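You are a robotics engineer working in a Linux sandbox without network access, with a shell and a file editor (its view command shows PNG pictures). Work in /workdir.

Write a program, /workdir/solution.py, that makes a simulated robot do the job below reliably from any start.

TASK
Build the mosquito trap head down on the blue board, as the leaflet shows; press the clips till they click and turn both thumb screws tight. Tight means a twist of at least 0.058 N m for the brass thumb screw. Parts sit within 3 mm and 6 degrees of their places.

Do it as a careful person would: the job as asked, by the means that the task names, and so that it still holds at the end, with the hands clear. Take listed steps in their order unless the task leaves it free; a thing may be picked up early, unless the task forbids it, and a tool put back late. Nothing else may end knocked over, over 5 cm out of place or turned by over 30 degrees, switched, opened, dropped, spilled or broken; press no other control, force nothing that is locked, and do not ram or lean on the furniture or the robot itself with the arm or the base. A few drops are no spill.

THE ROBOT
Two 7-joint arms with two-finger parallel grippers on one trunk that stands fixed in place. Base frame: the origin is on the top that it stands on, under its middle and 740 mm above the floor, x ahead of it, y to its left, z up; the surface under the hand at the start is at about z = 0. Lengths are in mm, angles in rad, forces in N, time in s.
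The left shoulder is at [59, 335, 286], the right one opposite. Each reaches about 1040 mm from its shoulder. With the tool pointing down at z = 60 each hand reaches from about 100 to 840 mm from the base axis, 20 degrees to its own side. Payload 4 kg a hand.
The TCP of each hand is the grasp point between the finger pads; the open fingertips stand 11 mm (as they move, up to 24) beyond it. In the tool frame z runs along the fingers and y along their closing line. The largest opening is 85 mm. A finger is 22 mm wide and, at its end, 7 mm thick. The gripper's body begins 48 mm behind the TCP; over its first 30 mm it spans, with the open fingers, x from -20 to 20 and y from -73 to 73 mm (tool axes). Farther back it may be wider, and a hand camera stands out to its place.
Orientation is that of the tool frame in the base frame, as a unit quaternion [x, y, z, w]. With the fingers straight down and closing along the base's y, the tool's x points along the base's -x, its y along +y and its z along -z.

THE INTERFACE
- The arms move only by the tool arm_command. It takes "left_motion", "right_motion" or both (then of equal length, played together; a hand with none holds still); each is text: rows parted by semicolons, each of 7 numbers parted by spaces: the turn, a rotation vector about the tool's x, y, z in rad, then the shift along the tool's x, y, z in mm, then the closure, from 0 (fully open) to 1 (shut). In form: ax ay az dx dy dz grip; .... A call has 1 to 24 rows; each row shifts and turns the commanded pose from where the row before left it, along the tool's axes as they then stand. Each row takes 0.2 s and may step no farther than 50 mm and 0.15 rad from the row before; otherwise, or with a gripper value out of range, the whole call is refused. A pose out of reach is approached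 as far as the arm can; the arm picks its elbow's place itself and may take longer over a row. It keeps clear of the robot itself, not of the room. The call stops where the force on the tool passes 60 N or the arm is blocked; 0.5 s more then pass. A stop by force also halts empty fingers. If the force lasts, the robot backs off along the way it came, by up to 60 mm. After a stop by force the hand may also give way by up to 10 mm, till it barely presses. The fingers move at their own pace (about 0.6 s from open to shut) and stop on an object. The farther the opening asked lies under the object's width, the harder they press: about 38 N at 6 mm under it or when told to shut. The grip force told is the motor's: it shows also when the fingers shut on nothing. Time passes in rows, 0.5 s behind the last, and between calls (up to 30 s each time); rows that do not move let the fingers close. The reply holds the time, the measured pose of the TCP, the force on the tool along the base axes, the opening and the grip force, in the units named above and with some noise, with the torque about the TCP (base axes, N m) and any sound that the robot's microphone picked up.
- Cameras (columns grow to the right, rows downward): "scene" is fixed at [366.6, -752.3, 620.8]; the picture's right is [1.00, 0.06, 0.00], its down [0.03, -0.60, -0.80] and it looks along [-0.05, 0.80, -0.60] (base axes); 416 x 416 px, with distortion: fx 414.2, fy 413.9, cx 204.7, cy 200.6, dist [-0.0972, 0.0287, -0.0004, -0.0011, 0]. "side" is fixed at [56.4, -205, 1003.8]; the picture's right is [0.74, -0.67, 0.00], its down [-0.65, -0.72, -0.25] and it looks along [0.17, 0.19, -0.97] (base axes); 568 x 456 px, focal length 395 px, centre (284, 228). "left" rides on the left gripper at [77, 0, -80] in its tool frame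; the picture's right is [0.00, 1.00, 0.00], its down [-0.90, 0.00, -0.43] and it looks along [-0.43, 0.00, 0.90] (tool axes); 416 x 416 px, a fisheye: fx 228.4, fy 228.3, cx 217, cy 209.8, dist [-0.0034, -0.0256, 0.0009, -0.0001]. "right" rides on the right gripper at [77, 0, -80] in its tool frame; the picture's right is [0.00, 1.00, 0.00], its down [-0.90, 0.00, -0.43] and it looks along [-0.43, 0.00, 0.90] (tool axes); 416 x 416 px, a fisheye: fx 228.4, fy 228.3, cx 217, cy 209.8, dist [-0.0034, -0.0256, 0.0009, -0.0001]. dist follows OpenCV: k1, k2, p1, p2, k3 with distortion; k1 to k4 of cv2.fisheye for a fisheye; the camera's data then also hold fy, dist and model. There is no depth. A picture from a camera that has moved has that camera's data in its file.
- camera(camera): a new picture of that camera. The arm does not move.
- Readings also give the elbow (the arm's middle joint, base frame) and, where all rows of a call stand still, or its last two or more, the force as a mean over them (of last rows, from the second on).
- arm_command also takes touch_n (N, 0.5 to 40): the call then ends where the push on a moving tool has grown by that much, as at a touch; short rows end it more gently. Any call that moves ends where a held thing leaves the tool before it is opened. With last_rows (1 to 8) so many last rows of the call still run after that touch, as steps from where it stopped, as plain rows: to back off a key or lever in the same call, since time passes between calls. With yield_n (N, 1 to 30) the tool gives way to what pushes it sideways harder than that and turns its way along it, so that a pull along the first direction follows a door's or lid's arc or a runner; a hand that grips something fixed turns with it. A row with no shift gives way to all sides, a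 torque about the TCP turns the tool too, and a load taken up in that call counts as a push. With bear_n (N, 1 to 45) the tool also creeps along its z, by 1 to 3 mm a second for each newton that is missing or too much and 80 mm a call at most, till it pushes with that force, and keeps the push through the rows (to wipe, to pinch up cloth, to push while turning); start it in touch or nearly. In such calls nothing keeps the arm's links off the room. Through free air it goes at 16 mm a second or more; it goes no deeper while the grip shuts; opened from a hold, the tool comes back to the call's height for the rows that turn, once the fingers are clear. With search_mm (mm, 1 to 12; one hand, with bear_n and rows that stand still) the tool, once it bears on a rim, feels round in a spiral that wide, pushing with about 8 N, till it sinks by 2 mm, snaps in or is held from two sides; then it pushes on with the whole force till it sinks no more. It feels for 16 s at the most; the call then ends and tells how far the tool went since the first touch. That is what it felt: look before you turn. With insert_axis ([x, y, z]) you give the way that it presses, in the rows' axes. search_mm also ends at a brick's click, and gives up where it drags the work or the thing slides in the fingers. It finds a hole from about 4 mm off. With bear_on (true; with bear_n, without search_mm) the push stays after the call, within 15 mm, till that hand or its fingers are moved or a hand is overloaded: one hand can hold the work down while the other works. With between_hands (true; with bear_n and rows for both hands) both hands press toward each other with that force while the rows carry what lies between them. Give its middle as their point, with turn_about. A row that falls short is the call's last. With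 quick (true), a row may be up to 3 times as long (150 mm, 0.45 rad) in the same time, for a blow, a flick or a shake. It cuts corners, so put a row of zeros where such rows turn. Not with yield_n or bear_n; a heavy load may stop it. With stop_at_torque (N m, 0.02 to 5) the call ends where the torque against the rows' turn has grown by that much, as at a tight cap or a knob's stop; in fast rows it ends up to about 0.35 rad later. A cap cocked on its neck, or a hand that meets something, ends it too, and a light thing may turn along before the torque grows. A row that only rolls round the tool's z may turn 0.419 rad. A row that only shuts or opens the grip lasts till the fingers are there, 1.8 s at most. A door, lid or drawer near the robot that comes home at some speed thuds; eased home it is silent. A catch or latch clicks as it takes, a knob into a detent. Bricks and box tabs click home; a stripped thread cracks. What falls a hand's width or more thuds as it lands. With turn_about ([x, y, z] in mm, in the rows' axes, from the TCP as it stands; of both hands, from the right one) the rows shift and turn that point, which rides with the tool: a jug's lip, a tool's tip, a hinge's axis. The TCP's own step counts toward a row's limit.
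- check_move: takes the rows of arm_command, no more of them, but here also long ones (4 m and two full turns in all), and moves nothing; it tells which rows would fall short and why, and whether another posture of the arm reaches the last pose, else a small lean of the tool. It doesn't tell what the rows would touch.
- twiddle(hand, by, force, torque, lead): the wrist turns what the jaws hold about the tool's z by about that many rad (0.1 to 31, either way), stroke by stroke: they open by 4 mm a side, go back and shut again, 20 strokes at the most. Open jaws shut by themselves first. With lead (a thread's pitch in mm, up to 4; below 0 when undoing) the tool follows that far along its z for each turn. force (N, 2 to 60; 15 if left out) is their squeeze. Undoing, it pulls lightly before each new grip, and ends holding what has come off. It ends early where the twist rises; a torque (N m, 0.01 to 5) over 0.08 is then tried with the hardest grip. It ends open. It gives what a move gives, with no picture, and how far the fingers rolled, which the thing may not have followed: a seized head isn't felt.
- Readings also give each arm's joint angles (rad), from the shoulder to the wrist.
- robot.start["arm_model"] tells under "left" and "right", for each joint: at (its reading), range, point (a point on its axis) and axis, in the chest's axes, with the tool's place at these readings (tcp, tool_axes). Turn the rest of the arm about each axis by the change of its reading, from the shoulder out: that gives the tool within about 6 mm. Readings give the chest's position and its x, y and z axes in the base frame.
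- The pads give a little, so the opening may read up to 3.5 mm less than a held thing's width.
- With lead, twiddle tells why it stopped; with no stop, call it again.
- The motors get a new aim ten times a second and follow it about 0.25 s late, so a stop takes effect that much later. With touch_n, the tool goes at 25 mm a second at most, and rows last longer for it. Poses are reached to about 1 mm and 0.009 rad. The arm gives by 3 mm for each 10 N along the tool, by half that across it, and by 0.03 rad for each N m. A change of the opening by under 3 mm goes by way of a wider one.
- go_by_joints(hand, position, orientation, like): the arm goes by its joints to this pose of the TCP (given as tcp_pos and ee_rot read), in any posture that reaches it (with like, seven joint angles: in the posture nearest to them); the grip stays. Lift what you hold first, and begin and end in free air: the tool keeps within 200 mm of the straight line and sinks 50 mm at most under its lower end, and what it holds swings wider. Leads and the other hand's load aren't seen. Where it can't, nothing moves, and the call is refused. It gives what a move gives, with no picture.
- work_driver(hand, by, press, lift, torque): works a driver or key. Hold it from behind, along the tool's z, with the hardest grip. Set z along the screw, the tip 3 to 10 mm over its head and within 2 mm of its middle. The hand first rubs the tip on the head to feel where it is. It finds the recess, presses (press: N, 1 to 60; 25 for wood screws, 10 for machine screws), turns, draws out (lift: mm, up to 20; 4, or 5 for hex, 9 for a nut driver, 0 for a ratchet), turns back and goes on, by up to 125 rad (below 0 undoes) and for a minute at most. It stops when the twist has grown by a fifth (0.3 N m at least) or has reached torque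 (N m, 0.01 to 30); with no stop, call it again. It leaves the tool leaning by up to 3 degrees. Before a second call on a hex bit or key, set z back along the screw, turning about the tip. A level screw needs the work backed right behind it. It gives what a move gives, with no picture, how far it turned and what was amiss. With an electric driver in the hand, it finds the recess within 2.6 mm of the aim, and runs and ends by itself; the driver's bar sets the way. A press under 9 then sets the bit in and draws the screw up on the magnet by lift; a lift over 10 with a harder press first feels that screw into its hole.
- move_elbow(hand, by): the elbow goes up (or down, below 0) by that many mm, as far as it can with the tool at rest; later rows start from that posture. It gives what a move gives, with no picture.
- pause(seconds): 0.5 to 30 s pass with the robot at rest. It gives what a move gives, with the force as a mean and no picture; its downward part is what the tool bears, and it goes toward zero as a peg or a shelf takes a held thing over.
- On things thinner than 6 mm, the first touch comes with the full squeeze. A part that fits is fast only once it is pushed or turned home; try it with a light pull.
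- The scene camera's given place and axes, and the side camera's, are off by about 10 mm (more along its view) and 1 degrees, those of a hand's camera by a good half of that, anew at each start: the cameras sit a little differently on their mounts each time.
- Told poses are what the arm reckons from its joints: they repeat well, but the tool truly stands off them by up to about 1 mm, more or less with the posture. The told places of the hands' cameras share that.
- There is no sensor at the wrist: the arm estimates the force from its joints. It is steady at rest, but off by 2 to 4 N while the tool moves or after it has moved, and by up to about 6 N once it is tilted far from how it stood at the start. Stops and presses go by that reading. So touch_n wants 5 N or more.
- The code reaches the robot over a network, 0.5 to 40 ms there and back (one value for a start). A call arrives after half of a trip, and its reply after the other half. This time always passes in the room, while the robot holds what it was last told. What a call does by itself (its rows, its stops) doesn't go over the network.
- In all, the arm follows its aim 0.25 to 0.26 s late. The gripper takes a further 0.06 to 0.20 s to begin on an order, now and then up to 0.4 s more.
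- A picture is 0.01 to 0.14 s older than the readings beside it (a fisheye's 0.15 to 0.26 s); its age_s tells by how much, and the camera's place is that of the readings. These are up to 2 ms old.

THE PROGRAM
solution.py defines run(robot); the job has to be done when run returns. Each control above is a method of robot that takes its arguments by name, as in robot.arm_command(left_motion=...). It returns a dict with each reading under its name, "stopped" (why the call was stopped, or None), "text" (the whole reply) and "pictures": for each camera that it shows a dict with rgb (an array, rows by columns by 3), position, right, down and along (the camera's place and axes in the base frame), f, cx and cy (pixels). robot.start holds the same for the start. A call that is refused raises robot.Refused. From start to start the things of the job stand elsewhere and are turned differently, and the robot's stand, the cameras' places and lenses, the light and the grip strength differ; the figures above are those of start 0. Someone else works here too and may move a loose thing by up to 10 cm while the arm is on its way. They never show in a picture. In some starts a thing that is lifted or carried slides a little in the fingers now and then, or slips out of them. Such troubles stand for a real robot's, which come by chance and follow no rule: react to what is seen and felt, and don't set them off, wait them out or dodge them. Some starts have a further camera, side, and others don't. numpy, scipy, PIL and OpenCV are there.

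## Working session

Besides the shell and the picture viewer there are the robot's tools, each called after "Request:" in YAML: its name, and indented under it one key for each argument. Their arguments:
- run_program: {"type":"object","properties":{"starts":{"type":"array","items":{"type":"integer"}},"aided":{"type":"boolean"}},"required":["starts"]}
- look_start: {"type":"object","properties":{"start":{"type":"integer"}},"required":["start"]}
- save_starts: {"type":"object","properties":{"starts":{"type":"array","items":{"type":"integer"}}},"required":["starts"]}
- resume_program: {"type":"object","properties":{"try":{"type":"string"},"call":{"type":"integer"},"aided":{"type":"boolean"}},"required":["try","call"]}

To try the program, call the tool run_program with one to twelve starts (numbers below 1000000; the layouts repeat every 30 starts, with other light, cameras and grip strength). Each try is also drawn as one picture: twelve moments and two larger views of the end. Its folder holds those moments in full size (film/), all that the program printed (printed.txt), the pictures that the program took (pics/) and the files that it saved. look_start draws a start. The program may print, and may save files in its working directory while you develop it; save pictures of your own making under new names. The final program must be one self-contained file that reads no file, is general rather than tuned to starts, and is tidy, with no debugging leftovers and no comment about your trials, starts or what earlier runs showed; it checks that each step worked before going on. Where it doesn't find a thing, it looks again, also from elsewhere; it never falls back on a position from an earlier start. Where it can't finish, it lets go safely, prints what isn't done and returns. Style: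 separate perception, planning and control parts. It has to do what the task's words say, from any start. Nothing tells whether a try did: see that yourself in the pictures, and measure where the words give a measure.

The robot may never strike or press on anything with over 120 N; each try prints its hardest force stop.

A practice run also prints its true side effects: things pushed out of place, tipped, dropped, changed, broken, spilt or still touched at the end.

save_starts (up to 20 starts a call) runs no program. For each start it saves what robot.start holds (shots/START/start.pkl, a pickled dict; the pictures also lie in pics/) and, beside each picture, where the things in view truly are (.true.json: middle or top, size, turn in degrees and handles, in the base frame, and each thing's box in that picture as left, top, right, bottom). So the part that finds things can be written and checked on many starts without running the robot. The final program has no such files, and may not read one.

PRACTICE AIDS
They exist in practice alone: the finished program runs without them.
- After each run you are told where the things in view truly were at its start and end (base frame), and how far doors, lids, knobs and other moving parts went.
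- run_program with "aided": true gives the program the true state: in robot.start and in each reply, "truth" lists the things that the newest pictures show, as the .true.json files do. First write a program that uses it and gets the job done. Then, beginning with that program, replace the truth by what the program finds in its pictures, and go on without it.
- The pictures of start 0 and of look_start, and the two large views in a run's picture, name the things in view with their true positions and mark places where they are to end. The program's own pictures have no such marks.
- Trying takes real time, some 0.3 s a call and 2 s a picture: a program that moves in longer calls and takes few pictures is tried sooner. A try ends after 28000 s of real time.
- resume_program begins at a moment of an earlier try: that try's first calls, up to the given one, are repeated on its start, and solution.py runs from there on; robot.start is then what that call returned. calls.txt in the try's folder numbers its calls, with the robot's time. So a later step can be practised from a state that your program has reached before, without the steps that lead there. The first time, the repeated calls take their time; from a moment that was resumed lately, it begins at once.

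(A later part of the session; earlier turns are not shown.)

```bash
cd /workdir; cat src/a_geometry.py src/b_models.py
```

```text
"""Builds the mosquito trap head down on the blue board.

The file has four parts: the models of the trap and the gripper, perception (finding and
measuring the models in the hand cameras' pictures), planning (grasps and routes) and control
(the arms and the steps of the job). Lengths are in mm; poses are 4 x 4 matrices.
"""
from copy import copy
from dataclasses import dataclass
from functools import cached_property

import cv2
import numpy as np
from scipy.spatial.transform import Rotation


# ======================================================================================
# Geometry
# ======================================================================================

def pose(x=0.0, y=0.0, z=0.0, yaw=0.0, pitch=0.0, roll=0.0):
    """A pose from a place and turns (degrees) about z, then y, then x."""
    matrix = np.eye(4)
    matrix[:3, :3] = Rotation.from_euler("ZYX", [yaw, pitch, roll], degrees=True).as_matrix()
    matrix[:3, 3] = x, y, z
    return matrix


def nudge(steps):
    """The poses of small steps, each a shift and a rotation vector in degrees."""
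    steps = np.asarray(steps, float)
    matrices = np.tile(np.eye(4), (*steps.shape[:-1], 1, 1))
    matrices[..., :3, :3] = Rotation.from_rotvec(np.radians(steps[..., 3:])).as_matrix()
    matrices[..., :3, 3] = steps[..., :3]
    return matrices


def apply(matrix, points):
    return np.asarray(points, float) @ matrix[:3, :3].T + matrix[:3, 3]


def unit(vectors):
    return vectors / (np.linalg.norm(vectors, axis=-1, keepdims=True) + 1e-9)


def yaw_of(matrix):
    return np.degrees(np.arctan2(matrix[1, 0], matrix[0, 0]))


def tilt_of(matrix):
    return np.degrees(np.arccos(np.clip(matrix[2, 2], -1, 1)))


def wrap(angle, period=360):
    return (angle + period / 2) % period - period / 2


inverse = np.linalg.inv


def round_(radius):
    return radius, radius, radius


def outside(section, points):
    """Signed distance of points in the plane from a rounded rectangle."""
    section = np.asarray(section)
    over = np.abs(points) - section[..., :2] + section[..., 2:]
    return (np.linalg.norm(np.maximum(over, 0), axis=-1) + np.minimum(over.max(-1), 0)
            - section[..., 2])


def contour(section, spacing, turn=30):
    """Points round a rounded rectangle and their outward normals."""
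    hx, hy, radius = section
    points, normals = [], []
    count = max(round(90 / turn), round(radius * np.pi / 2 / spacing))
    for k, (depth, width) in enumerate([(hx, hy), (hy, hx)] * 2):
        out = np.array([np.cos(k * np.pi / 2), np.sin(k * np.pi / 2)])
        along = np.array([-out[1], out[0]])
        flat = round(2 * (width - radius) / spacing)
        for share in (np.arange(flat) + 0.5) / max(flat, 1) * 2 - 1:
            points.append(out * depth + along * share * (width - radius))
            normals.append(out)
        for angle in (np.arange(count) + 0.5) / count * np.pi / 2:
            normal = out * np.cos(angle) + along * np.sin(angle)
            points.append(out * (depth - radius) + along * (width - radius) + normal * radius)
            normals.append(normal)
    return np.array(points), np.array(normals)


def lifted(points, z):
    return np.column_stack([points, np.full(len(points), z)])


@dataclass(frozen=True)
class Solid:
    """An upright prism on a rounded rectangle, which may be hollow or narrow upward."""
    section: tuple                      # half length, half width, corner radius
    heights: tuple
    paint: str = ""
    at: tuple = (0.0, 0.0)
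    bore: tuple = None                  # the section of a hole right through it
    top: tuple = None                   # the section at its top, where that differs
    domed: bool = False
    edges: str = "top bottom side"      # those that show in pictures

    def level(self, section, share):
        """The section, or the bore, at a share of the height."""
        change = np.subtract(self.top or self.section, self.section)
        return section + change * np.asarray(share)[..., None] ** (3 if self.domed else 1)

    def rims(self, spacing):
        rims = []
        for share, name in enumerate(("bottom", "top")):
            for section in (self.section, self.bore):
                if section and name in self.edges:
                    points, normals = contour(self.level(section, share), spacing,
                                              30 if section[2] > 1 else 360)
                    rims.append(np.hstack([lifted(points + self.at, self.heights[share]),
                                           lifted(normals[:, ::-1] * [-1, 1], 0)]))
        return rims

    def sides(self, spacing):
        low, high = self.heights
        count = max(1, round((high - low) / spacing)) if "side" in self.edges else 0
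        sides = []
        for share in (np.arange(count) + 0.5) / max(count, 1):
            points, normals = contour(self.level(self.section, share), np.inf, 7)
            above = contour(self.level(self.section, share + 0.01), np.inf, 7)[0]
            slope = ((points - above) * normals).sum(1) / (0.01 * (high - low))
            sides.append(np.hstack([lifted(points + self.at, low + share * (high - low)),
                                    unit(lifted(normals, slope))]))
        return sides

    def spots(self, spacing):
        low, high = self.heights
        spots = []
        for share, scale in ((0, 0.45), (0, 0.8), (0.5, 1), (1, 0.8), (1, 0.45)):
            points = contour(self.level(self.section, share), 3 * spacing, 45)[0] * scale
            if self.bore and scale < 1:
                points = points[outside(self.bore, points) > 2]
            if scale < 1 or high - low > 5:
                spots.append(lifted(points + self.at, low + share * (high - low)))
        if self.bore:
            spots.append(lifted(contour(self.level(self.bore, 0.6), 3 * spacing, 45)[0] + self.at,
                                low + 0.6 * (high - low)))
        return np.vstack(spots)

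    def distance(self, points):
        low, high = self.heights
        flat, z = points[:, :2] - self.at, points[:, 2]
        shares = np.clip((z - low) / (high - low), 0, 1)
        sideways = outside(self.level(self.section, shares), flat)
        if self.bore:
            sideways = np.maximum(sideways, -outside(self.level(self.bore, shares), flat))
        return np.maximum(sideways, np.maximum(low - z, z - high))

    def hides(self, points, eye):
        low, high = self.heights
        middle = np.array([*self.at, (low + high) / 2])
        half = np.array([*self.section[:2], (high - low) / 2]) - 0.1
        rays = eye - points + 1e-9
        ends = (middle - half - points) / rays, (middle + half - points) / rays
        enter, leave = np.maximum(np.minimum(*ends).max(1), 0), np.maximum(*ends).min(1)
        met = enter < leave
        if met.any():
            along = np.linspace(enter[met], leave[met], 7, axis=1)[..., None]
            path = points[met, None] + along * rays[met, None] - middle
            shares = path[..., 2] / (high - low) + 0.5
            hit = outside(self.level(self.section, shares), path[..., :2]).min(1) < -0.3
            if self.bore:
                hit &= outside(self.level(self.bore, shares), path[..., :2]).max(1) > 0.3
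            met[met] = hit
        return met


class Shape:
    """A rigid thing: its solids with their poses, and samples of its rims, sides and faces.

    Rims are points with tangents, sides points with normals, spots points with a paint.
    """

    def __init__(self, *solids, lines=(), spacing=4.0):
        self.solids = [(solid, np.eye(4)) for solid in solids]
        rims, sides, spots, paints = [np.zeros((0, 6))], [np.zeros((0, 6))], [np.zeros((0, 3))], []
        for line in lines:
            for start, end in zip(line, line[1:]):
                shares = np.linspace(0.2, 0.8, 3 + int(np.linalg.norm(end - start) / spacing))
                rims += [[*(start + share * (end - start)), *unit(end - start)] for share in shares]
        for solid in solids:
            rims += solid.rims(spacing)
            sides += solid.sides(spacing)
            if solid.paint:
                spots.append(solid.spots(spacing))
                paints += [solid.paint] * len(spots[-1])
        self.rims, self.sides, self.spots = map(np.vstack, (rims, sides, spots))
        self.paints = np.array(paints, str)

    @classmethod
    def joined(cls, *things):
        """One shape made of several, each given with its pose."""
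        whole = cls()
        for shape, where in things:
            whole.solids += [(solid, where @ own) for solid, own in shape.solids]
            for name in ("rims", "sides"):
                points, vectors = np.hsplit(getattr(shape, name), 2)
                placed = np.hstack([apply(where, points), vectors @ where[:3, :3].T])
                setattr(whole, name, np.vstack([getattr(whole, name), placed]))
            whole.spots = np.vstack([whole.spots, apply(where, shape.spots)])
            whole.paints = np.concatenate([whole.paints, shape.paints])
        return whole

    @cached_property
    def hull(self):
        """Points round the ends of all its solids."""
        return np.vstack([apply(where, lifted(contour(solid.level(solid.section, share), 25, 45)[0] + solid.at, z))
                          for solid, where in self.solids for share, z in enumerate(solid.heights)])

    def hides(self, points, eye):
        """Which of the points the shape hides from the eye (all in the shape's frame)."""
        hidden = np.zeros(len(points), bool)
        for solid, where in self.solids:
            turn, origin = where[:3, :3], where[:3, 3]
            hidden[~hidden] = solid.hides((points[~hidden] - origin) @ turn, (eye - origin) @ turn)
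        return hidden

    def distance(self, points):
        """How far the points lie outside the shape; below zero inside it."""
        return np.min([solid.distance((points - where[:3, 3]) @ where[:3, :3])
                       for solid, where in self.solids], axis=0)

    def edges(self, eye):
        """Points on the rims and on the outline seen from the eye, with their tangents."""
        sight = unit(eye - self.sides[:, :3])
        grazed = np.abs((sight * self.sides[:, 3:]).sum(1)) < 0.061
        tangents = unit(np.cross(self.sides[grazed, 3:], sight[grazed]))
        return (np.vstack([self.rims[:, :3], self.sides[grazed, :3]]),
                np.vstack([self.rims[:, 3:], tangents]))


# ======================================================================================
# The trap's parts and the gripper
# ======================================================================================

SQUARE = (55, 55, 18)
SQUARE_BORE = (52.5, 52.5, 15.5)
SCREW_HOLES = ((-41, -41), (41, 41))
STUDS = ((-37, -37), (-37, 37), (37, -37), (37, 37))
SOCKETS = ((0, -46), (0, 46))

HEAD = Shape(
    Solid(SQUARE, (0, 4), edges=""),
    Solid(SQUARE, (4, 24), bore=round_(31.6), edges=""),
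    Solid(round_(36.8), (23, 24), bore=round_(31.6), edges="top"),
    Solid(SQUARE, (24, 28.7), "white", bore=round_(36.8), edges="top"),
    *[Solid((25, 4, 1), (28.7, 39), at=at, top=(23, 3.5, 1), edges="top") for at in SOCKETS])
CELL_AXIS = pose(y=0.5, z=9, roll=90)
CELL = Shape.joined((Shape(
    Solid(round_(9), (-17, 10.7), edges="bottom side"),
    Solid(round_(9), (10.7, 16.6), "red"), spacing=2.5), CELL_AXIS))
DISC = Shape(
    Solid(round_(36), (0, 1.7), "green", bore=round_(22), edges=""),
    Solid(round_(36), (0, 1.7), edges="top"),
    Solid(round_(19.2), (1.7, 6.7), bore=round_(16.3), edges="top"),
    Solid(round_(10.6), (1.7, 20), edges="top"))
DOME = Shape(
    Solid(round_(22), (0, 11.7), "purple", edges="bottom side"),
    Solid(round_(22), (11.7, 21.4), "purple", top=round_(19.1), domed=True, edges="top side"),
    Solid(round_(19.1), (21.4, 26), "purple", top=round_(6), edges=""), spacing=2.5)
POST = Shape(
    Solid((30, 7, 3), (0, 36), "white", bore=(27.2, 4.3, 0.5), top=(24, 7, 3)), spacing=3)
HOUSING = Shape(
    Solid(SQUARE, (8, 12.2), "white", edges="bottom"),
    Solid(SQUARE, (12.2, 38), "white", bore=SQUARE_BORE, edges="top side"),
    Solid(round_(24), (12, 12.2), edges="top"),
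    *[Solid(round_(6), (12.2, 37), at=at, bore=round_(2.5), edges="top") for at in SCREW_HOLES],
    *[Solid((27, 4, 1), (0, 8), at=at, edges="") for at in SOCKETS])
FAN = Shape(
    Solid((25, 25, 3), (0, 15), "black", bore=round_(23.7)),
    Solid(round_(9), (0, 15), "black", edges="top"), spacing=3)
COVER = Shape(
    Solid((52, 52, 15), (4, 10), edges=""),
    Solid(SQUARE, (10, 12.4), "white", edges="top"),
    Solid(round_(27.3), (12.4, 37.5), top=round_(15), edges="bottom side"),
    Solid(round_(15), (37.5, 55.7), "white", edges="top side"),
    *[Solid(round_(2.5), (12, 12.4), at=at, edges="top") for at in SCREW_HOLES])
SCREW = Shape(
    Solid(round_(1.8), (0, 10.2), edges="bottom side"),
    Solid(round_(5.1), (10.2, 13), edges="bottom side"),
    Solid(round_(3), (13, 21), edges="side"),
    Solid(round_(6.9), (21, 34), "brass"), spacing=2)
CAGE = Shape(Solid(SQUARE, (0, 58), "grey", bore=SQUARE_BORE))
PLATE = Shape(
    Solid((52, 52, 15), (0, 5), edges=""),
    Solid(SQUARE, (5, 8), "white", edges="top"),
    Solid(round_(17.8), (8, 18.4), "white"),
    *[Solid(round_(2.3), (8, 12.8), at=at, edges="top side") for at in STUDS])
FOOT = Shape(
    Solid(round_(7.9), (0, 11.5), "black"),
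    Solid(round_(7.9), (11.5, 13), "black", top=round_(6), edges=""), spacing=2)

WALL_PINCHES = ((0, -53.75, 0), (0, 53.75, 0), (-53.75, 0, 90), (53.75, 0, 90))
ROUND_PINCHES = tuple((0, 0, yaw) for yaw in range(0, 180, 15))


@dataclass(frozen=True, eq=False)
class Part:
    """A kind of part. Its frame is upright as in the trap, with the origin under its middle."""
    name: str
    shape: Shape
    size: tuple                 # half length, half width and height
    period: int                 # the least turn about z after which it is the same; 0 if round
    width: float = 0.0          # between the pads
    tip: float = 0.0            # height of the fingertips on it
    pinches: tuple = ROUND_PINCHES      # where the pads meet, and the tool's turn there
    count: int = 1
    raised: float = 0.0         # height over the board at which its holder keeps it
    entry: float = 16.0         # height over its seat from which it goes straight down
    gap: float = 2.5            # height over its seat at which it is let go
    spare: float = 14.0         # how far the fingers open to let it go
    press: tuple = None         # height of the face that is pressed to click it, and most force


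PARTS = {part.name: part for part in (
    Part("head", HEAD, (55, 55, 39), 180),
    Part("cell", CELL, (9, 17, 18), 360, 18, 6, ((0, 0, 90),), entry=25, gap=5, spare=8, press=(18, 15)),
    Part("disc", DISC, (36, 36, 20), 0, 22, 9, press=(20.2, 12)),
    Part("dome", DOME, (22, 22, 26), 0, 44, 10, entry=28, press=(26, 12)),
    Part("post", POST, (30, 7, 36), 180, 14, 23, ((0, 0, 0),), count=2, press=(36, 10)),
    Part("housing", HOUSING, (55, 55, 38), 180, 2.5, 24, WALL_PINCHES, entry=20, press=(12.2, 12)),
    Part("fan", FAN, (25, 25, 15), 90, 50, 5, ((0, 0, 0), (0, 0, 90)), entry=35, spare=8),
    Part("cover", COVER, (55, 55, 56), 180, 30, 42, raised=2, gap=3),
    Part("screw", SCREW, (7, 7, 34), 0, 14, 23, count=2, raised=2, entry=19, gap=2),
    Part("cage", CAGE, (55, 55, 58), 90, 2.5, 44, WALL_PINCHES, press=(58, 11)),
    Part("plate", PLATE, (55, 55, 19), 90, 36, 10.5, press=(19, 14)),
    Part("foot", FOOT, (8, 8, 13), 0, 16, 3.5, count=4, gap=3, press=(13, 7)))}

# The leaflet's order, with each part's seat in the frame of the head.
SEATS = [(PARTS[name], pose(*at, z)) for name, z, places in (
    ("cell", 4.0, [(0, 0)]), ("disc", 24.1, [(0, 0)]), ("dome", 26.7, [(0, 0)]), ("post", 28.8, SOCKETS),
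    ("housing", 57.0, [(0, 0)]), ("fan", 69.2, [(0, 0)]), ("cover", 85.2, [(0, 0)]),
    ("screw", 88.0, SCREW_HOLES), ("cage", 97.8, [(0, 0)]), ("plate", 151.6, [(0, 0)]),
    ("foot", 159.6, STUDS)) for at in places]
PLUS_MARKS = np.array([(-13, -25.5, 4), (0, -25.5, 4), (13, -25.5, 4)])     # red, in the head's well
THREAD_PITCH, THREAD_TURNS = 0.8, 6

BOARD_TOP = 12.0
CAMERA_IN_TOOL = pose(77, 0, -80, pitch=-25.41) @ pose(yaw=90)


def fingertip(opening):
    """How far the fingertips stand beyond the TCP."""
    return np.sqrt(57.15 ** 2 - (opening / 2 - 4.9) ** 2) - 32.7


def gripper_body(opening):
    """The gripper's bulk in the tool frame."""
    tip, gap = fingertip(opening), opening / 2
    solids = [Solid((13, 30, 0), (-100, -49), edges="")]
    for side in (-1, 1):
        solids += [Solid((half_x, (outer - inner) / 2, 0), heights, at=(0, side * (inner + outer) / 2), edges="")
                   for half_x, inner, outer, heights in (
                       (11.5, gap - 0.5, gap + 7.5, (tip - 38, tip - 1)),
                       (8, gap + 6, gap + 16, (tip - 38, tip - 10)),
                       (20, 0.75 * gap + 4, 75, (-70, tip - 42)))]
    return Shape(*solids)


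def gripper_probes(opening):
    """Points all over the gripper and its camera, to test its clearance."""
    tip, gap = fingertip(opening), opening / 2
    blocks = (((-11, -5, 0, 5, 11), (gap, gap + 7), tip - np.arange(0, 38, 6)),
              ((-7, 0, 7), (gap + 14,), tip - np.arange(13, 38, 8)),
              ((-20, -7, 7, 20), np.arange(0, 74, 12), (-48, -70)),
              ((50, 75, 100), (0, 22), (-68, -95)),
              ((-45, 0, 45), (0, 45), (-100, -160, -220)))
    return np.array([(x, side * y, z) for xs, ys, zs in blocks
                     for x in xs for y in ys for z in zs for side in (-1, 1)], float)


def gripper_outline(opening):
    """The outline of the finger pads and of the palm, as the hand's camera sees it."""
    pad = np.array([(11, 6.5, -11.2), (11, 6.5, -3.2), (11, -0.9, -3.2), (-11, 0.2, 1.6),
                    (-11, -0.1, -37), (-11, 2.4, -37)]) + (0, opening / 2, fingertip(opening))
    palm = np.array([(12.7, 0, -51.8), (12.7, 7.5, -49.7), (12.7, 14.5, -49.7)])[:3 if opening > 55 else 2]
    return Shape(lines=[line * (1, side, 1) for line in (pad, palm) for side in (-1, 1)])
```

```bash
cd /workdir; cat src/c_perception.py
```

```text
# ======================================================================================
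# Perception
# ======================================================================================

EDGE_SLOPE = 7.0        # grey levels per pixel at which an edge counts half
TILE = 48.0             # side of the squares in which the board is searched
SWARM = np.random.default_rng(0).standard_normal((900, 6))

# Ranges of log green, log red/green and log blue/green, each less that of the blue board.
PAINTS = {
    "board": ((-0.8, 0.3), (-0.08, 0.08), (-0.06, 0.06)),
    "white": ((0.05, 1.3), (0.29, 0.44), (-0.34, -0.20)),
    "grey": ((-0.4, 0.55), (0.16, 0.32), (-0.25, -0.11)),
    "black": ((-3.0, -0.4), (0.1, 0.5), (-0.4, -0.05)),
    "green": ((-0.8, 0.45), (-0.8, 0.2), (-0.9, -0.42)),
    "purple": ((-0.5, 0.5), (0.2, 0.7), (0.0, 0.35)),
    "red": ((-1.6, 0.1), (0.8, 2.5), (-0.5, 0.1)),
    "brass": ((-0.8, 1.0), (0.35, 0.85), (-2.0, -0.82)),
}


def sample(image, pixels):
    """Values of an image at pixels (an array of one or more rows of column, row pairs)."""
    flat = pixels.reshape(-1, pixels.shape[-2], 2).astype(np.float32)
    values = cv2.remap(image, flat, None, cv2.INTER_LINEAR)
    return values.reshape(*pixels.shape[:-1], *image.shape[2:])


def across(gradients, normals):
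    """The square of a picture's slope along the normals, less that along the edge."""
    nx, ny = np.moveaxis(normals, -1, 0)
    return gradients[..., 0] * (nx * nx - ny * ny) + gradients[..., 1] * 2 * nx * ny


def thinned(count, most):
    return np.unique(np.linspace(0, count - 1, min(count, most)).astype(int))


class View:
    """A hand camera's picture, with the places of the camera and of what hides things in it."""

    def __init__(self, picture, tcp, opening, mount):
        self.picture, self.opening = picture, opening
        self.tool = pose(*tcp)
        axes = np.column_stack([picture["right"], picture["down"], picture["along"]])
        self.tool[:3, :3] = Rotation.from_matrix(axes).as_matrix() @ CAMERA_IN_TOOL[:3, :3].T
        self.camera = self.tool @ mount
        self.obstacles = [(gripper_body(opening), self.tool)]
        rgb = picture["rgb"].astype(np.float32)
        fine = cv2.GaussianBlur(cv2.resize(rgb, None, fx=2, fy=2, interpolation=cv2.INTER_CUBIC), (0, 0), 1.0)
        dx, dy = (cv2.Sobel(fine, cv2.CV_32F, k, 1 - k) / 4 for k in (1, 0))
        self.gradients = np.dstack([(dx * dx - dy * dy).mean(2), (2 * dx * dy).mean(2)])
        red, green, blue = np.moveaxis(np.log(cv2.GaussianBlur(rgb, (0, 0), 0.7) + 4), -1, 0)
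        colours = np.dstack([green, red - green, blue - green])
        bluish = (red < green - 0.2) & (blue > green + 0.1) & (blue > 3.8)
        self.colours = colours - (np.median(colours[bluish], axis=0) if bluish.sum() > 300
                                  else np.float32([4.6, -0.4, 0.29]))
        self._maps = {}

    def paint(self, name):
        """How well each pixel matches a paint, from 0 to 1."""
        if name not in self._maps:
            low, high = np.float32(PAINTS[name]).T
            beyond = (self.colours - np.clip(self.colours, low, high)) / np.float32([0.15, 0.05, 0.05])
            self._maps[name] = np.exp(-(beyond ** 2).sum(2))
        return self._maps[name]

    def ridges(self, blur):
        """The picture's edges, with their directions, spread over some pixels."""
        if blur not in self._maps:
            even = self.gradients / (np.linalg.norm(self.gradients, axis=2, keepdims=True)
                                     + 2 * EDGE_SLOPE ** 2)
            even = cv2.resize(even, None, fx=0.5, fy=0.5, interpolation=cv2.INTER_AREA)
            self._maps[blur] = cv2.GaussianBlur(even, (0, 0), blur) * (0.6 + 0.6 * blur)
        return self._maps[blur]

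    def project(self, points):
        lens = self.picture
        x, y, z = np.moveaxis(apply(inverse(self.camera), points).astype(np.float32), -1, 0)
        radius = np.hypot(x, y) + 1e-6
        angle = np.minimum(np.arctan2(radius, z), 1.4)
        scale = angle * np.polyval(np.float32([*lens["dist"][::-1], 1]), angle ** 2) / radius
        return np.stack([lens["cx"] + lens["f"] * x * scale, lens["cy"] + lens["fy"] * y * scale], -1)

    def sees(self, points, *things):
        """Which points are in the picture and hidden neither by obstacles nor by the things."""
        pixels = self.project(points)
        seen = ((pixels > 4) & (pixels < np.array(self.colours.shape[1::-1]) - 5)).all(1)
        for shape, where in (*things, *self.obstacles):
            back = inverse(where)
            seen[seen] = ~shape.hides(apply(back, points[seen]), apply(back, self.camera[:3, 3]))
        return seen

    def edges(self, shape, where):
        """The visible edge points of a shape, their pixels and their normals in the picture."""
        points, tangents = shape.edges(apply(inverse(where), self.camera[:3, 3]))
        points, tangents = apply(where, points), tangents @ where[:3, :3].T
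        seen = np.flatnonzero(self.sees(points, (shape, where)))
        cells = np.floor(self.project(points[seen]) / 2) @ [1, 1000]
        seen = seen[np.sort(np.unique(cells, return_index=True)[1])]
        pixels = self.project(points[seen])
        along = unit(self.project(points[seen] + 0.3 * tangents[seen]) - pixels)
        return points[seen], pixels, along[:, ::-1] * [1, -1]

    def spots(self, shape, where):
        """The visible painted points of a shape, by paint."""
        points = apply(where, shape.spots)
        seen = self.sees(points, (shape, where))
        return {name: points[seen & (shape.paints == name)] for name in np.unique(shape.paints[seen])}

    def painted(self, shape, where):
        """The share of a shape's visible faces that show its paint."""
        matches = [sample(self.paint(name), self.project(points))
                   for name, points in self.spots(shape, where).items()]
        return np.concatenate(matches).mean() if matches else 0.0

    def scorer(self, shape, where):
        """A function that rates many moves of a shape at once, by the edges and paints they meet."""
        points, _, normals = self.edges(shape, where)
        keep = thinned(len(points), 120)
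        spots = {name: each[thinned(len(each), 25)] for name, each in self.spots(shape, where).items()}

        def score(moves, blur):
            def moved(each):
                return self.project(each @ moves[:, :3, :3].transpose(0, 2, 1) + moves[:, None, :3, 3])
            total = np.zeros(len(moves))
            if len(keep):
                met = across(sample(self.ridges(blur), moved(points[keep])), normals[keep])
                total += np.clip(met, 0, 1).mean(1)
            for name, each in spots.items():
                total += 0.4 / len(spots) * sample(self.paint(name), moved(each)).mean(1)
            return total
        return score

    def crossings(self, pixels, normals, reach=5):
        """The edges met along each normal: their offsets in pixels and their strengths (0 to 1)."""
        offsets = np.arange(-reach, reach + 0.1, 0.5)
        along = pixels[:, None] + offsets[:, None] * normals[:, None]
        slope = np.sqrt(np.maximum(across(sample(self.gradients, 2 * along + 0.5), normals[:, None]), 0))
        before, here, after = slope[:, :-2], slope[:, 1:-1], slope[:, 2:]
        peak = (here > before) & (here >= after)
        shift = np.where(peak, 0.25 * (before - after) / np.minimum(before - 2 * here + after, -1e-6), 0)
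        return offsets[1:-1] + shift, peak * here ** 2 / (here ** 2 + EDGE_SLOPE ** 2)


def align(sightings, spread):
    """The small step that lays models on the pictures.

    Each sighting is a view, a shape, the shape's pose and the frame in which the step is made.
    The spread is the step's expected size along and about that frame's axes. Returns the step,
    the share of the models' edges that the pictures confirm, and the number of edge points.
    """
    spread = np.asarray(spread, float)
    guess, weights = np.zeros(6), np.zeros(0)
    for stage in range(3):
        rates, crossings = [], []
        for view, shape, where, frame in sightings:
            moved = frame @ nudge(guess * spread)
            points, pixels, normals = view.edges(shape, moved @ inverse(frame) @ where)
            if len(points):
                probes = frame @ nudge((guess + 0.1 * np.eye(6)) * spread) @ inverse(moved)
                rates.append(np.column_stack([((view.project(apply(probe, points)) - pixels) * normals).sum(1)
                                              for probe in probes]) / 0.1)
                crossings.append(view.crossings(pixels, normals))
        if sum(map(len, rates)) < 8:
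            return guess * spread, 0.0, 0
        rates = np.vstack(rates)
        if stage == 0:
            guess = _swarm(sightings, spread, np.percentile(np.linalg.norm(rates, axis=1), 80))
        else:
            guess, weights = _polish(rates, *map(np.vstack, zip(*crossings)), guess)
    return guess * spread, weights.mean(), len(weights)


def _swarm(sightings, spread, scatter):
    """Tries many steps, in ever narrower swarms round the best ones so far."""
    scorers = [(view.scorer(shape, where), frame) for view, shape, where, frame in sightings]
    leaders, width = np.zeros((1, 6)), 1.3
    while True:
        trials = np.vstack([leaders, np.resize(leaders, SWARM.shape) + width * SWARM])
        blur = min((1, 1.5, 2.5, 4), key=lambda each: abs(each - 0.25 * width * scatter))
        steps = nudge(trials * spread)
        scores = np.mean([score(frame @ steps @ inverse(frame), blur) for score, frame in scorers], axis=0)
        leaders = trials[np.argsort(0.005 * (trials ** 2).sum(1) - scores)[:12]]
        if width * scatter < 2:
            return leaders[0]
        width *= 0.5


def _polish(rates, offsets, strengths, start):
    """Least squares on the edges nearest to the model's, with ever less tolerance."""
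    rows, change = np.arange(len(rates)), np.zeros(6)
    for tolerance in (1.5, 1.2, 1.0, 0.8, 0.8, 0.8):
        weights = strengths * np.exp(-0.5 * ((offsets - (rates @ change)[:, None]) / tolerance) ** 2)
        nearest = weights.argmax(1)
        weights = weights[rows, nearest]
        trust = rates.T * weights / max(0.5, len(rates) / 200)
        change = np.linalg.solve(trust @ rates + np.eye(6), trust @ offsets[rows, nearest] - start)
    return start + change, weights


def calibrate(views):
    """The camera's place on the tool, from the gripper's outline at several openings."""
    sightings = []
    for view in views:
        bare = copy(view)
        bare.obstacles = []
        sightings.append((bare, gripper_outline(view.opening), view.tool, view.camera))
    step, support, _ = align(sightings, (4, 4, 7, 0.35, 0.35, 0.35))
    return inverse(views[0].tool) @ views[0].camera @ inverse(nudge(step)), support


@dataclass
class Fit:
    """A pose found for a shape, with the shares of its edges and paint that the picture confirms."""
    pose: np.ndarray
    support: float
    paint: float
    points: int

    @property
    def quality(self):
        return self.support * min(1.0, 0.25 + self.paint) * min(1.0, self.points / 15)


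def fit(view, shape, where, spread, frame=None):
    """Refines a shape's pose; the spread is along the frame's axes, or the base's at the pose."""
    frame = pose(*where[:3, 3]) if frame is None else frame
    step, support, points = align([(view, shape, where, frame)], spread)
    where = frame @ nudge(step) @ inverse(frame) @ where
    return Fit(where, support, view.painted(shape, where), points)


def search(view, part, places, rest, period):
    """Where a part may lie in a view, best first. The places are the middles of tiles."""
    radius = np.hypot(*part.size[:2])
    pace = min(4.0, radius / 4)
    offsets = np.arange(-TILE / 2 + pace / 2, TILE / 2, pace)
    moves = nudge([(x, y, 0, 0, 0, 0) for x in offsets for y in offsets])
    yaws = np.linspace(0, period, max(1, round(np.radians(period) * radius / 2 / pace)), endpoint=False)
    guesses = []
    for place in places:
        if _shows_paint(view, part, pose(*place) @ rest, moves):
            rated = []
            for yaw in yaws:
                where = pose(*place, yaw) @ rest
                scores = view.scorer(part.shape, where)(moves, 1.5)
                rated.append((scores.max(), moves[scores.argmax()] @ where))
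            guesses += sorted(rated, key=lambda each: -each[0])[:2]
    guesses.sort(key=lambda each: -each[0])
    fits = [fit(view, part.shape, where, (2, 2, 1.2, 0.5, 0.5, 4)) for _, where in guesses[:4 + 3 * part.count]]
    return sorted(fits, key=lambda each: -each.quality)


def _shows_paint(view, part, where, moves):
    """Whether enough of the part's paint shows anywhere in a tile."""
    for name, points in view.spots(part.shape, where).items():
        pixels = view.project(points[thinned(len(points), 30)] + moves[:, None, :3, 3])
        if sample(view.paint(name), pixels).mean(1).max() > 0.45:
            return True
    return False


def find_board(views):
    """The corners (least and greatest x, y) of the blue board."""
    grid = np.array([(x, y, BOARD_TOP) for x in range(50, 900, 8) for y in range(-700, 700, 8)], float)
    blue = np.zeros(len(grid), bool)
    for view in views:
        blue |= view.sees(grid) & (sample(view.paint("board"), view.project(grid)) > 0.5)
    if blue.sum() < 300:
        return None
    return np.percentile(grid[blue, :2], [0.5, 99.5], axis=0)


def tiles(low, high, z):
    """The middles of the tiles that cover a rectangle."""
    xs, ys = (np.arange(a + TILE / 2, b + TILE / 2, TILE) for a, b in zip(low, high))
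    return [(x, y, z) for x in xs for y in ys]


def plus_end(view, head):
    """The head's pose, turned so that the red marks in its well lie as in the model."""
    def redness(where):
        return sample(view.colours, view.project(apply(where, PLUS_MARKS)))[:, 1].mean()
    return max((head, head @ pose(yaw=180)), key=redness)
```

```bash
cd /workdir; cat src/d_planning.py src/e_control.py
```

```text
# ======================================================================================
# Planning
# ======================================================================================

DOWN = pose(pitch=180)          # the tool pointing down, closing along y, its camera behind
WRIST = np.array([0, 0, -310.0])        # in the tool frame
WRIST_RANGE = (285, 715)        # from the shoulder
APPROACH = 45.0                 # height over a grasp from which the part is looked at
APPROACH_SPARE = 16.0           # how much wider than the part the fingers come down


@dataclass(eq=False)
class Thing:
    """A part, or the trap so far, and where it is."""
    part: Part
    pose: np.ndarray
    shape: Shape = None

    def __post_init__(self):
        self.shape = self.shape or self.part.shape

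    @property
    def middle(self):
        return apply(self.pose, (0, 0, self.part.size[2] / 2))

    def hull(self):
        return apply(self.pose, self.shape.hull)


@dataclass
class Grasp:
    """A way to bring a part to its seat."""
    side: int               # 1 for the left arm, -1 for the right
    tool: np.ndarray        # the tool in the part's frame
    pinch: np.ndarray       # the point between the pads, in the part's frame
    seat: np.ndarray        # the part in the head's frame


def angles_of(tool):
    """A tool pose as its place and its yaw, lean and roll from pointing down."""
    turn = tool[:3, :3] @ DOWN[:3, :3]
    return np.array([*tool[:3, 3], yaw_of(turn), -np.degrees(np.arcsin(np.clip(turn[2, 0], -1, 1))),
                     np.degrees(np.arctan2(turn[2, 1], turn[2, 2]))])


def tool_of(angles):
    return pose(*angles) @ DOWN


class Planner:
    """Chooses grasps, viewpoints and routes that are in reach and keep clear of things."""

    def __init__(self, shoulders, board):
        self.shoulders, self.board = shoulders, board

    def effort(self, side, tool):
        """How awkward a tool pose is for an arm; infinite if it is out of reach."""
        stretch = np.linalg.norm(apply(tool, WRIST) - self.shoulders[side])
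        yaw, lean, roll = angles_of(tool)[3:]
        if not (WRIST_RANGE[0] <= stretch <= WRIST_RANGE[1] and -92 <= side * yaw <= 172):
            return np.inf
        return (abs(yaw) / 120 + max(0, -side * yaw - 30) / 20 + abs(lean) / 30 + abs(roll) / 10
                + max(0, stretch - 540) / 150)

    def ground(self, points):
        """The height of the board under the points; beyond its far edge the leaflet rises."""
        return BOARD_TOP + 1.5 * np.maximum(0, points[:, 0] - self.board[1, 0] - 20)

    def clearance(self, tool, opening, things):
        """The least distance from the things as the gripper comes down to a pose."""
        points = np.vstack([apply(pose(z=rise) @ tool, gripper_probes(opening)) for rise in (0, 20)])
        near = [thing for thing in things if np.linalg.norm(thing.pose[:2, 3] - tool[:2, 3]) < 220]
        return min([(points[:, 2] - self.ground(points)).min()]
                   + [thing.shape.distance(apply(inverse(thing.pose), points)).min() for thing in near])

    def grasps(self, thing, seat, trap, others):
        """Ways to bring a thing to its seat on the trap, the best first."""
        part = thing.part
        seats = [seat @ pose(yaw=yaw) for yaw in range(0, 360, part.period or 15)]
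        options = []
        for tool, pinch in holds(part):
            pick = thing.pose @ tool
            for side in self.shoulders:
                cost = self.effort(side, pick) + max(0, -side * pick[1, 3]) / 50
                if np.isfinite(cost):
                    for each in seats:
                        place = trap.pose @ each @ tool
                        twist = abs(angles_of(place)[3] - angles_of(pick)[3])
                        options.append((cost + self.effort(side, place) + twist / 200,
                                        Grasp(side, tool, pinch, each)))
        options = sorted((each for each in options if np.isfinite(each[0])), key=lambda each: each[0])
        rated = []
        for cost, grasp in options[:120]:
            if len(rated) >= 4 and cost > sorted(each[0] for each in rated)[3]:
                break
            at_pick = self.clearance(thing.pose @ grasp.tool, part.width + APPROACH_SPARE, [*others, trap])
            at_seat = self.clearance(trap.pose @ grasp.seat @ grasp.tool, part.width + part.spare, [trap])
            rated.append((cost + max(0, 3 - at_pick) + 2 * max(0, 1 - at_seat), grasp))
        return [grasp for _, grasp in sorted(rated, key=lambda each: each[0])]

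    def over(self, side, point, height, yaw=0.0):
        """The least leaning tool pose in reach that points at a point from some height."""
        for lean in (0, 10, 20, 30, -10, -20, -30):
            tool = tool_of([*point, yaw, lean, 0]) @ pose(z=-height)
            if np.isfinite(self.effort(side, tool)):
                return tool
        return None

    def route(self, start, goal, probes, things):
        """Tool poses from one to another, just high enough to clear the things on the way."""
        ends = angles_of(start), angles_of(goal)
        span, turn = np.linalg.norm((ends[1] - ends[0])[:2]), np.abs(ends[1] - ends[0])[3:].max()
        line = np.linspace(*ends, 2 + int(max(span / 25, turn / 8)))
        blocks = [(hull[:, :2].mean(0), np.linalg.norm(hull[:, :2] - hull[:, :2].mean(0), axis=1).max(),
                   hull[:, 2].max()) for hull in (thing.hull() for thing in things)]
        heights = []
        for angles in line:
            points = apply(tool_of(angles), probes)
            floor = np.maximum(self.ground(points), BOARD_TOP + 18)
            for middle, radius, top in blocks:
                close = np.linalg.norm(points[:, :2] - middle, axis=1) < radius + 25
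                floor[close] = np.maximum(floor[close], top)
            heights.append(angles[2] + max(0, (floor + 20 - points[:, 2]).max()))
        apart = np.abs(np.subtract.outer(range(len(line)), range(len(line))))
        line[:, 2] = (np.array(heights) - 30 * np.maximum(apart - 1, 0)).max(1)
        return [tool_of(angles) for angles in line] + [goal]


def holds(part):
    """The tool poses in a part's frame by which it can be held, each with its pinch point."""
    for x, y, yaw in part.pinches:
        for turn in (0, 180):
            for lean in (0, 10, -10, 15, -15, 20, -20, 30, -30):
                # A leaning pad is shifted so that its lower corner stays at the same height.
                corner = np.sign(lean) * 11 * (1 - abs(lean) / 50), 0, part.tip - abs(lean) / 25
                tool = (pose(x, y, yaw=yaw + turn) @ pose(*corner, pitch=lean)
                        @ pose(-11 * np.sign(lean), 0, fingertip(part.width)) @ DOWN)
                yield tool, np.array([x, y, part.tip + 5])


# ======================================================================================
# Control: the arms
# ======================================================================================

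class Trouble(Exception):
    """A step went wrong."""


class Dropped(Trouble):
    """The part is no longer in the fingers."""


class Arm:
    """One arm with its gripper and camera. Rows are relative, so it keeps track of its aim."""

    def __init__(self, robot, name, sounds):
        self.robot, self.name, self.sounds = robot, name, sounds
        self.side = 1 if name == "left" else -1
        self.shoulder = np.add(robot.start["chest position"], (59, 335 * self.side, 0))
        self.reading = robot.start
        self.aim = self.pose
        self.closure = max(0.0, 1 - self.opening / 85)
        self.mount = CAMERA_IN_TOOL

    @property
    def pose(self):
        matrix = pose(*self.reading[f"{self.name}_tcp_pos"])
        matrix[:3, :3] = Rotation.from_quat(self.reading[f"{self.name}_ee_rot"]).as_matrix()
        return matrix

    @property
    def opening(self):
        return self.reading[f"{self.name}_grip_width"]

    @property
    def push(self):
        """The upward force on the tool."""
        return self.reading[f"{self.name}_contact_force"][2]

    def holds(self, width):
        return -min(3.6, 0.6 * width) < self.opening - width < 2.5

    def call(self, control, **arguments):
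        reply = getattr(self.robot, control)(**arguments)
        self.sounds += [line for line in reply["text"].splitlines() if line.startswith("heard")]
        if f"{self.name}_tcp_pos" in reply:
            self.reading = reply
        return reply

    def _motion(self, rows):
        return {f"{self.name}_motion": "; ".join(" ".join(f"{value:.5f}" for value in row) for row in rows)}

    def _rows(self, poses, pace, turn=0.14):
        rows, aim = [], self.aim
        for goal in poses:
            spin = Rotation.from_matrix(aim[:3, :3].T @ goal[:3, :3]).as_rotvec()
            shift = goal[:3, 3] - aim[:3, 3]
            count = int(np.ceil(max(np.linalg.norm(shift) / pace, np.linalg.norm(spin) / turn) - 1e-6))
            for k in range(count):
                axes = aim[:3, :3] @ Rotation.from_rotvec(spin * k / count).as_matrix()
                rows.append([*spin / count, *axes.T @ shift / count, self.closure])
            aim = goal
        return rows

    def send(self, rows, **options):
        """Plays rows. Returns whether they ended at a touch that was asked for."""
        for first in range(0, len(rows), 24):
            reply = self.call("arm_command", **self._motion(rows[first:first + 24]), **options)
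            if reply["stopped"] or "out of reach" in reply["text"]:
                self.aim = self.pose
                if "left the tool" in reply["text"]:
                    raise Dropped("it slipped out of the fingers")
                if "as much as was asked" in reply["text"]:
                    return True
                raise Trouble(f"the {self.name} arm was stopped: {reply['stopped'] or 'out of reach'}")
        return False

    def move(self, *poses, pace=45.0, settle=0, **options):
        rows = self._rows(poses, pace) + [[0] * 6 + [self.closure]] * settle
        self.aim = poses[-1]
        touched = self.send(rows, **options)
        if settle and not touched:
            error = inverse(self.aim) @ self.pose
            spin = np.degrees(Rotation.from_matrix(error[:3, :3]).as_rotvec())
            self.aim = self.aim @ nudge([*0.4 * error[:3, 3], *0.5 * spin])
        return touched

    def rise(self, by, **options):
        return self.move(pose(z=by) @ self.aim, **options)

    def reaches(self, *poses):
        """Whether the arm can follow a short list of poses."""
        rows = self._rows(poses, 1000, 1.0)
        return not rows or "short" not in self.call("check_move", **self._motion(rows))["text"]

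    def open_to(self, width):
        closure = float(np.clip(1 - width / 85, 0, 1))
        if abs(closure - self.closure) > 1e-3:
            self.closure = closure
            self.move(self.aim, settle=1)

    def raise_elbow(self):
        self.call("move_elbow", hand=self.name, by=100)

    def elbow_is_out(self):
        return self.side * (self.reading[f"{self.name}_elbow"][1] - self.shoulder[1]) > 125

    def view_of(self, picture):
        return View(picture, self.pose[:3, 3], self.opening, self.mount)

    def look(self):
        return self.view_of(self.call("camera", camera=self.name)["pictures"][self.name])

    def stroke(self, width, sink):
        """Grips lightly, turns clockwise as far as the wrist goes, opens and turns back."""
        light, self.closure = 1 - (width - 2.5) / 85, 1 - (width + 8) / 85
        self.aim = self.aim @ pose(z=sink)
        self.send([[0, 0, 0, 0, 0, sink, light]] + [[0, 0, STROKE / 10, 0, 0, 0, light]] * 10
                  + [[0] * 6 + [self.closure]] + [[0, 0, -STROKE / 10, 0, 0, 0, self.closure]] * 10)

    def twist_tight(self):
        """Turns what is between the fingers a little further. Returns whether it has come tight."""
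        reply = self.call("twiddle", hand=self.name, by=3, force=15, torque=TIGHT_TWIST, lead=THREAD_PITCH)
        self.aim, self.closure = self.pose, 1 - self.opening / 85
        if "hold nothing" in reply["text"]:
            raise Trouble("the screw is not between the fingers")
        return "rose to the torque" in reply["text"]


STROKE = 4.1            # rad
TIGHT_TWIST = 0.12      # N m; twice what counts as tight, and well short of stripping the thread
```

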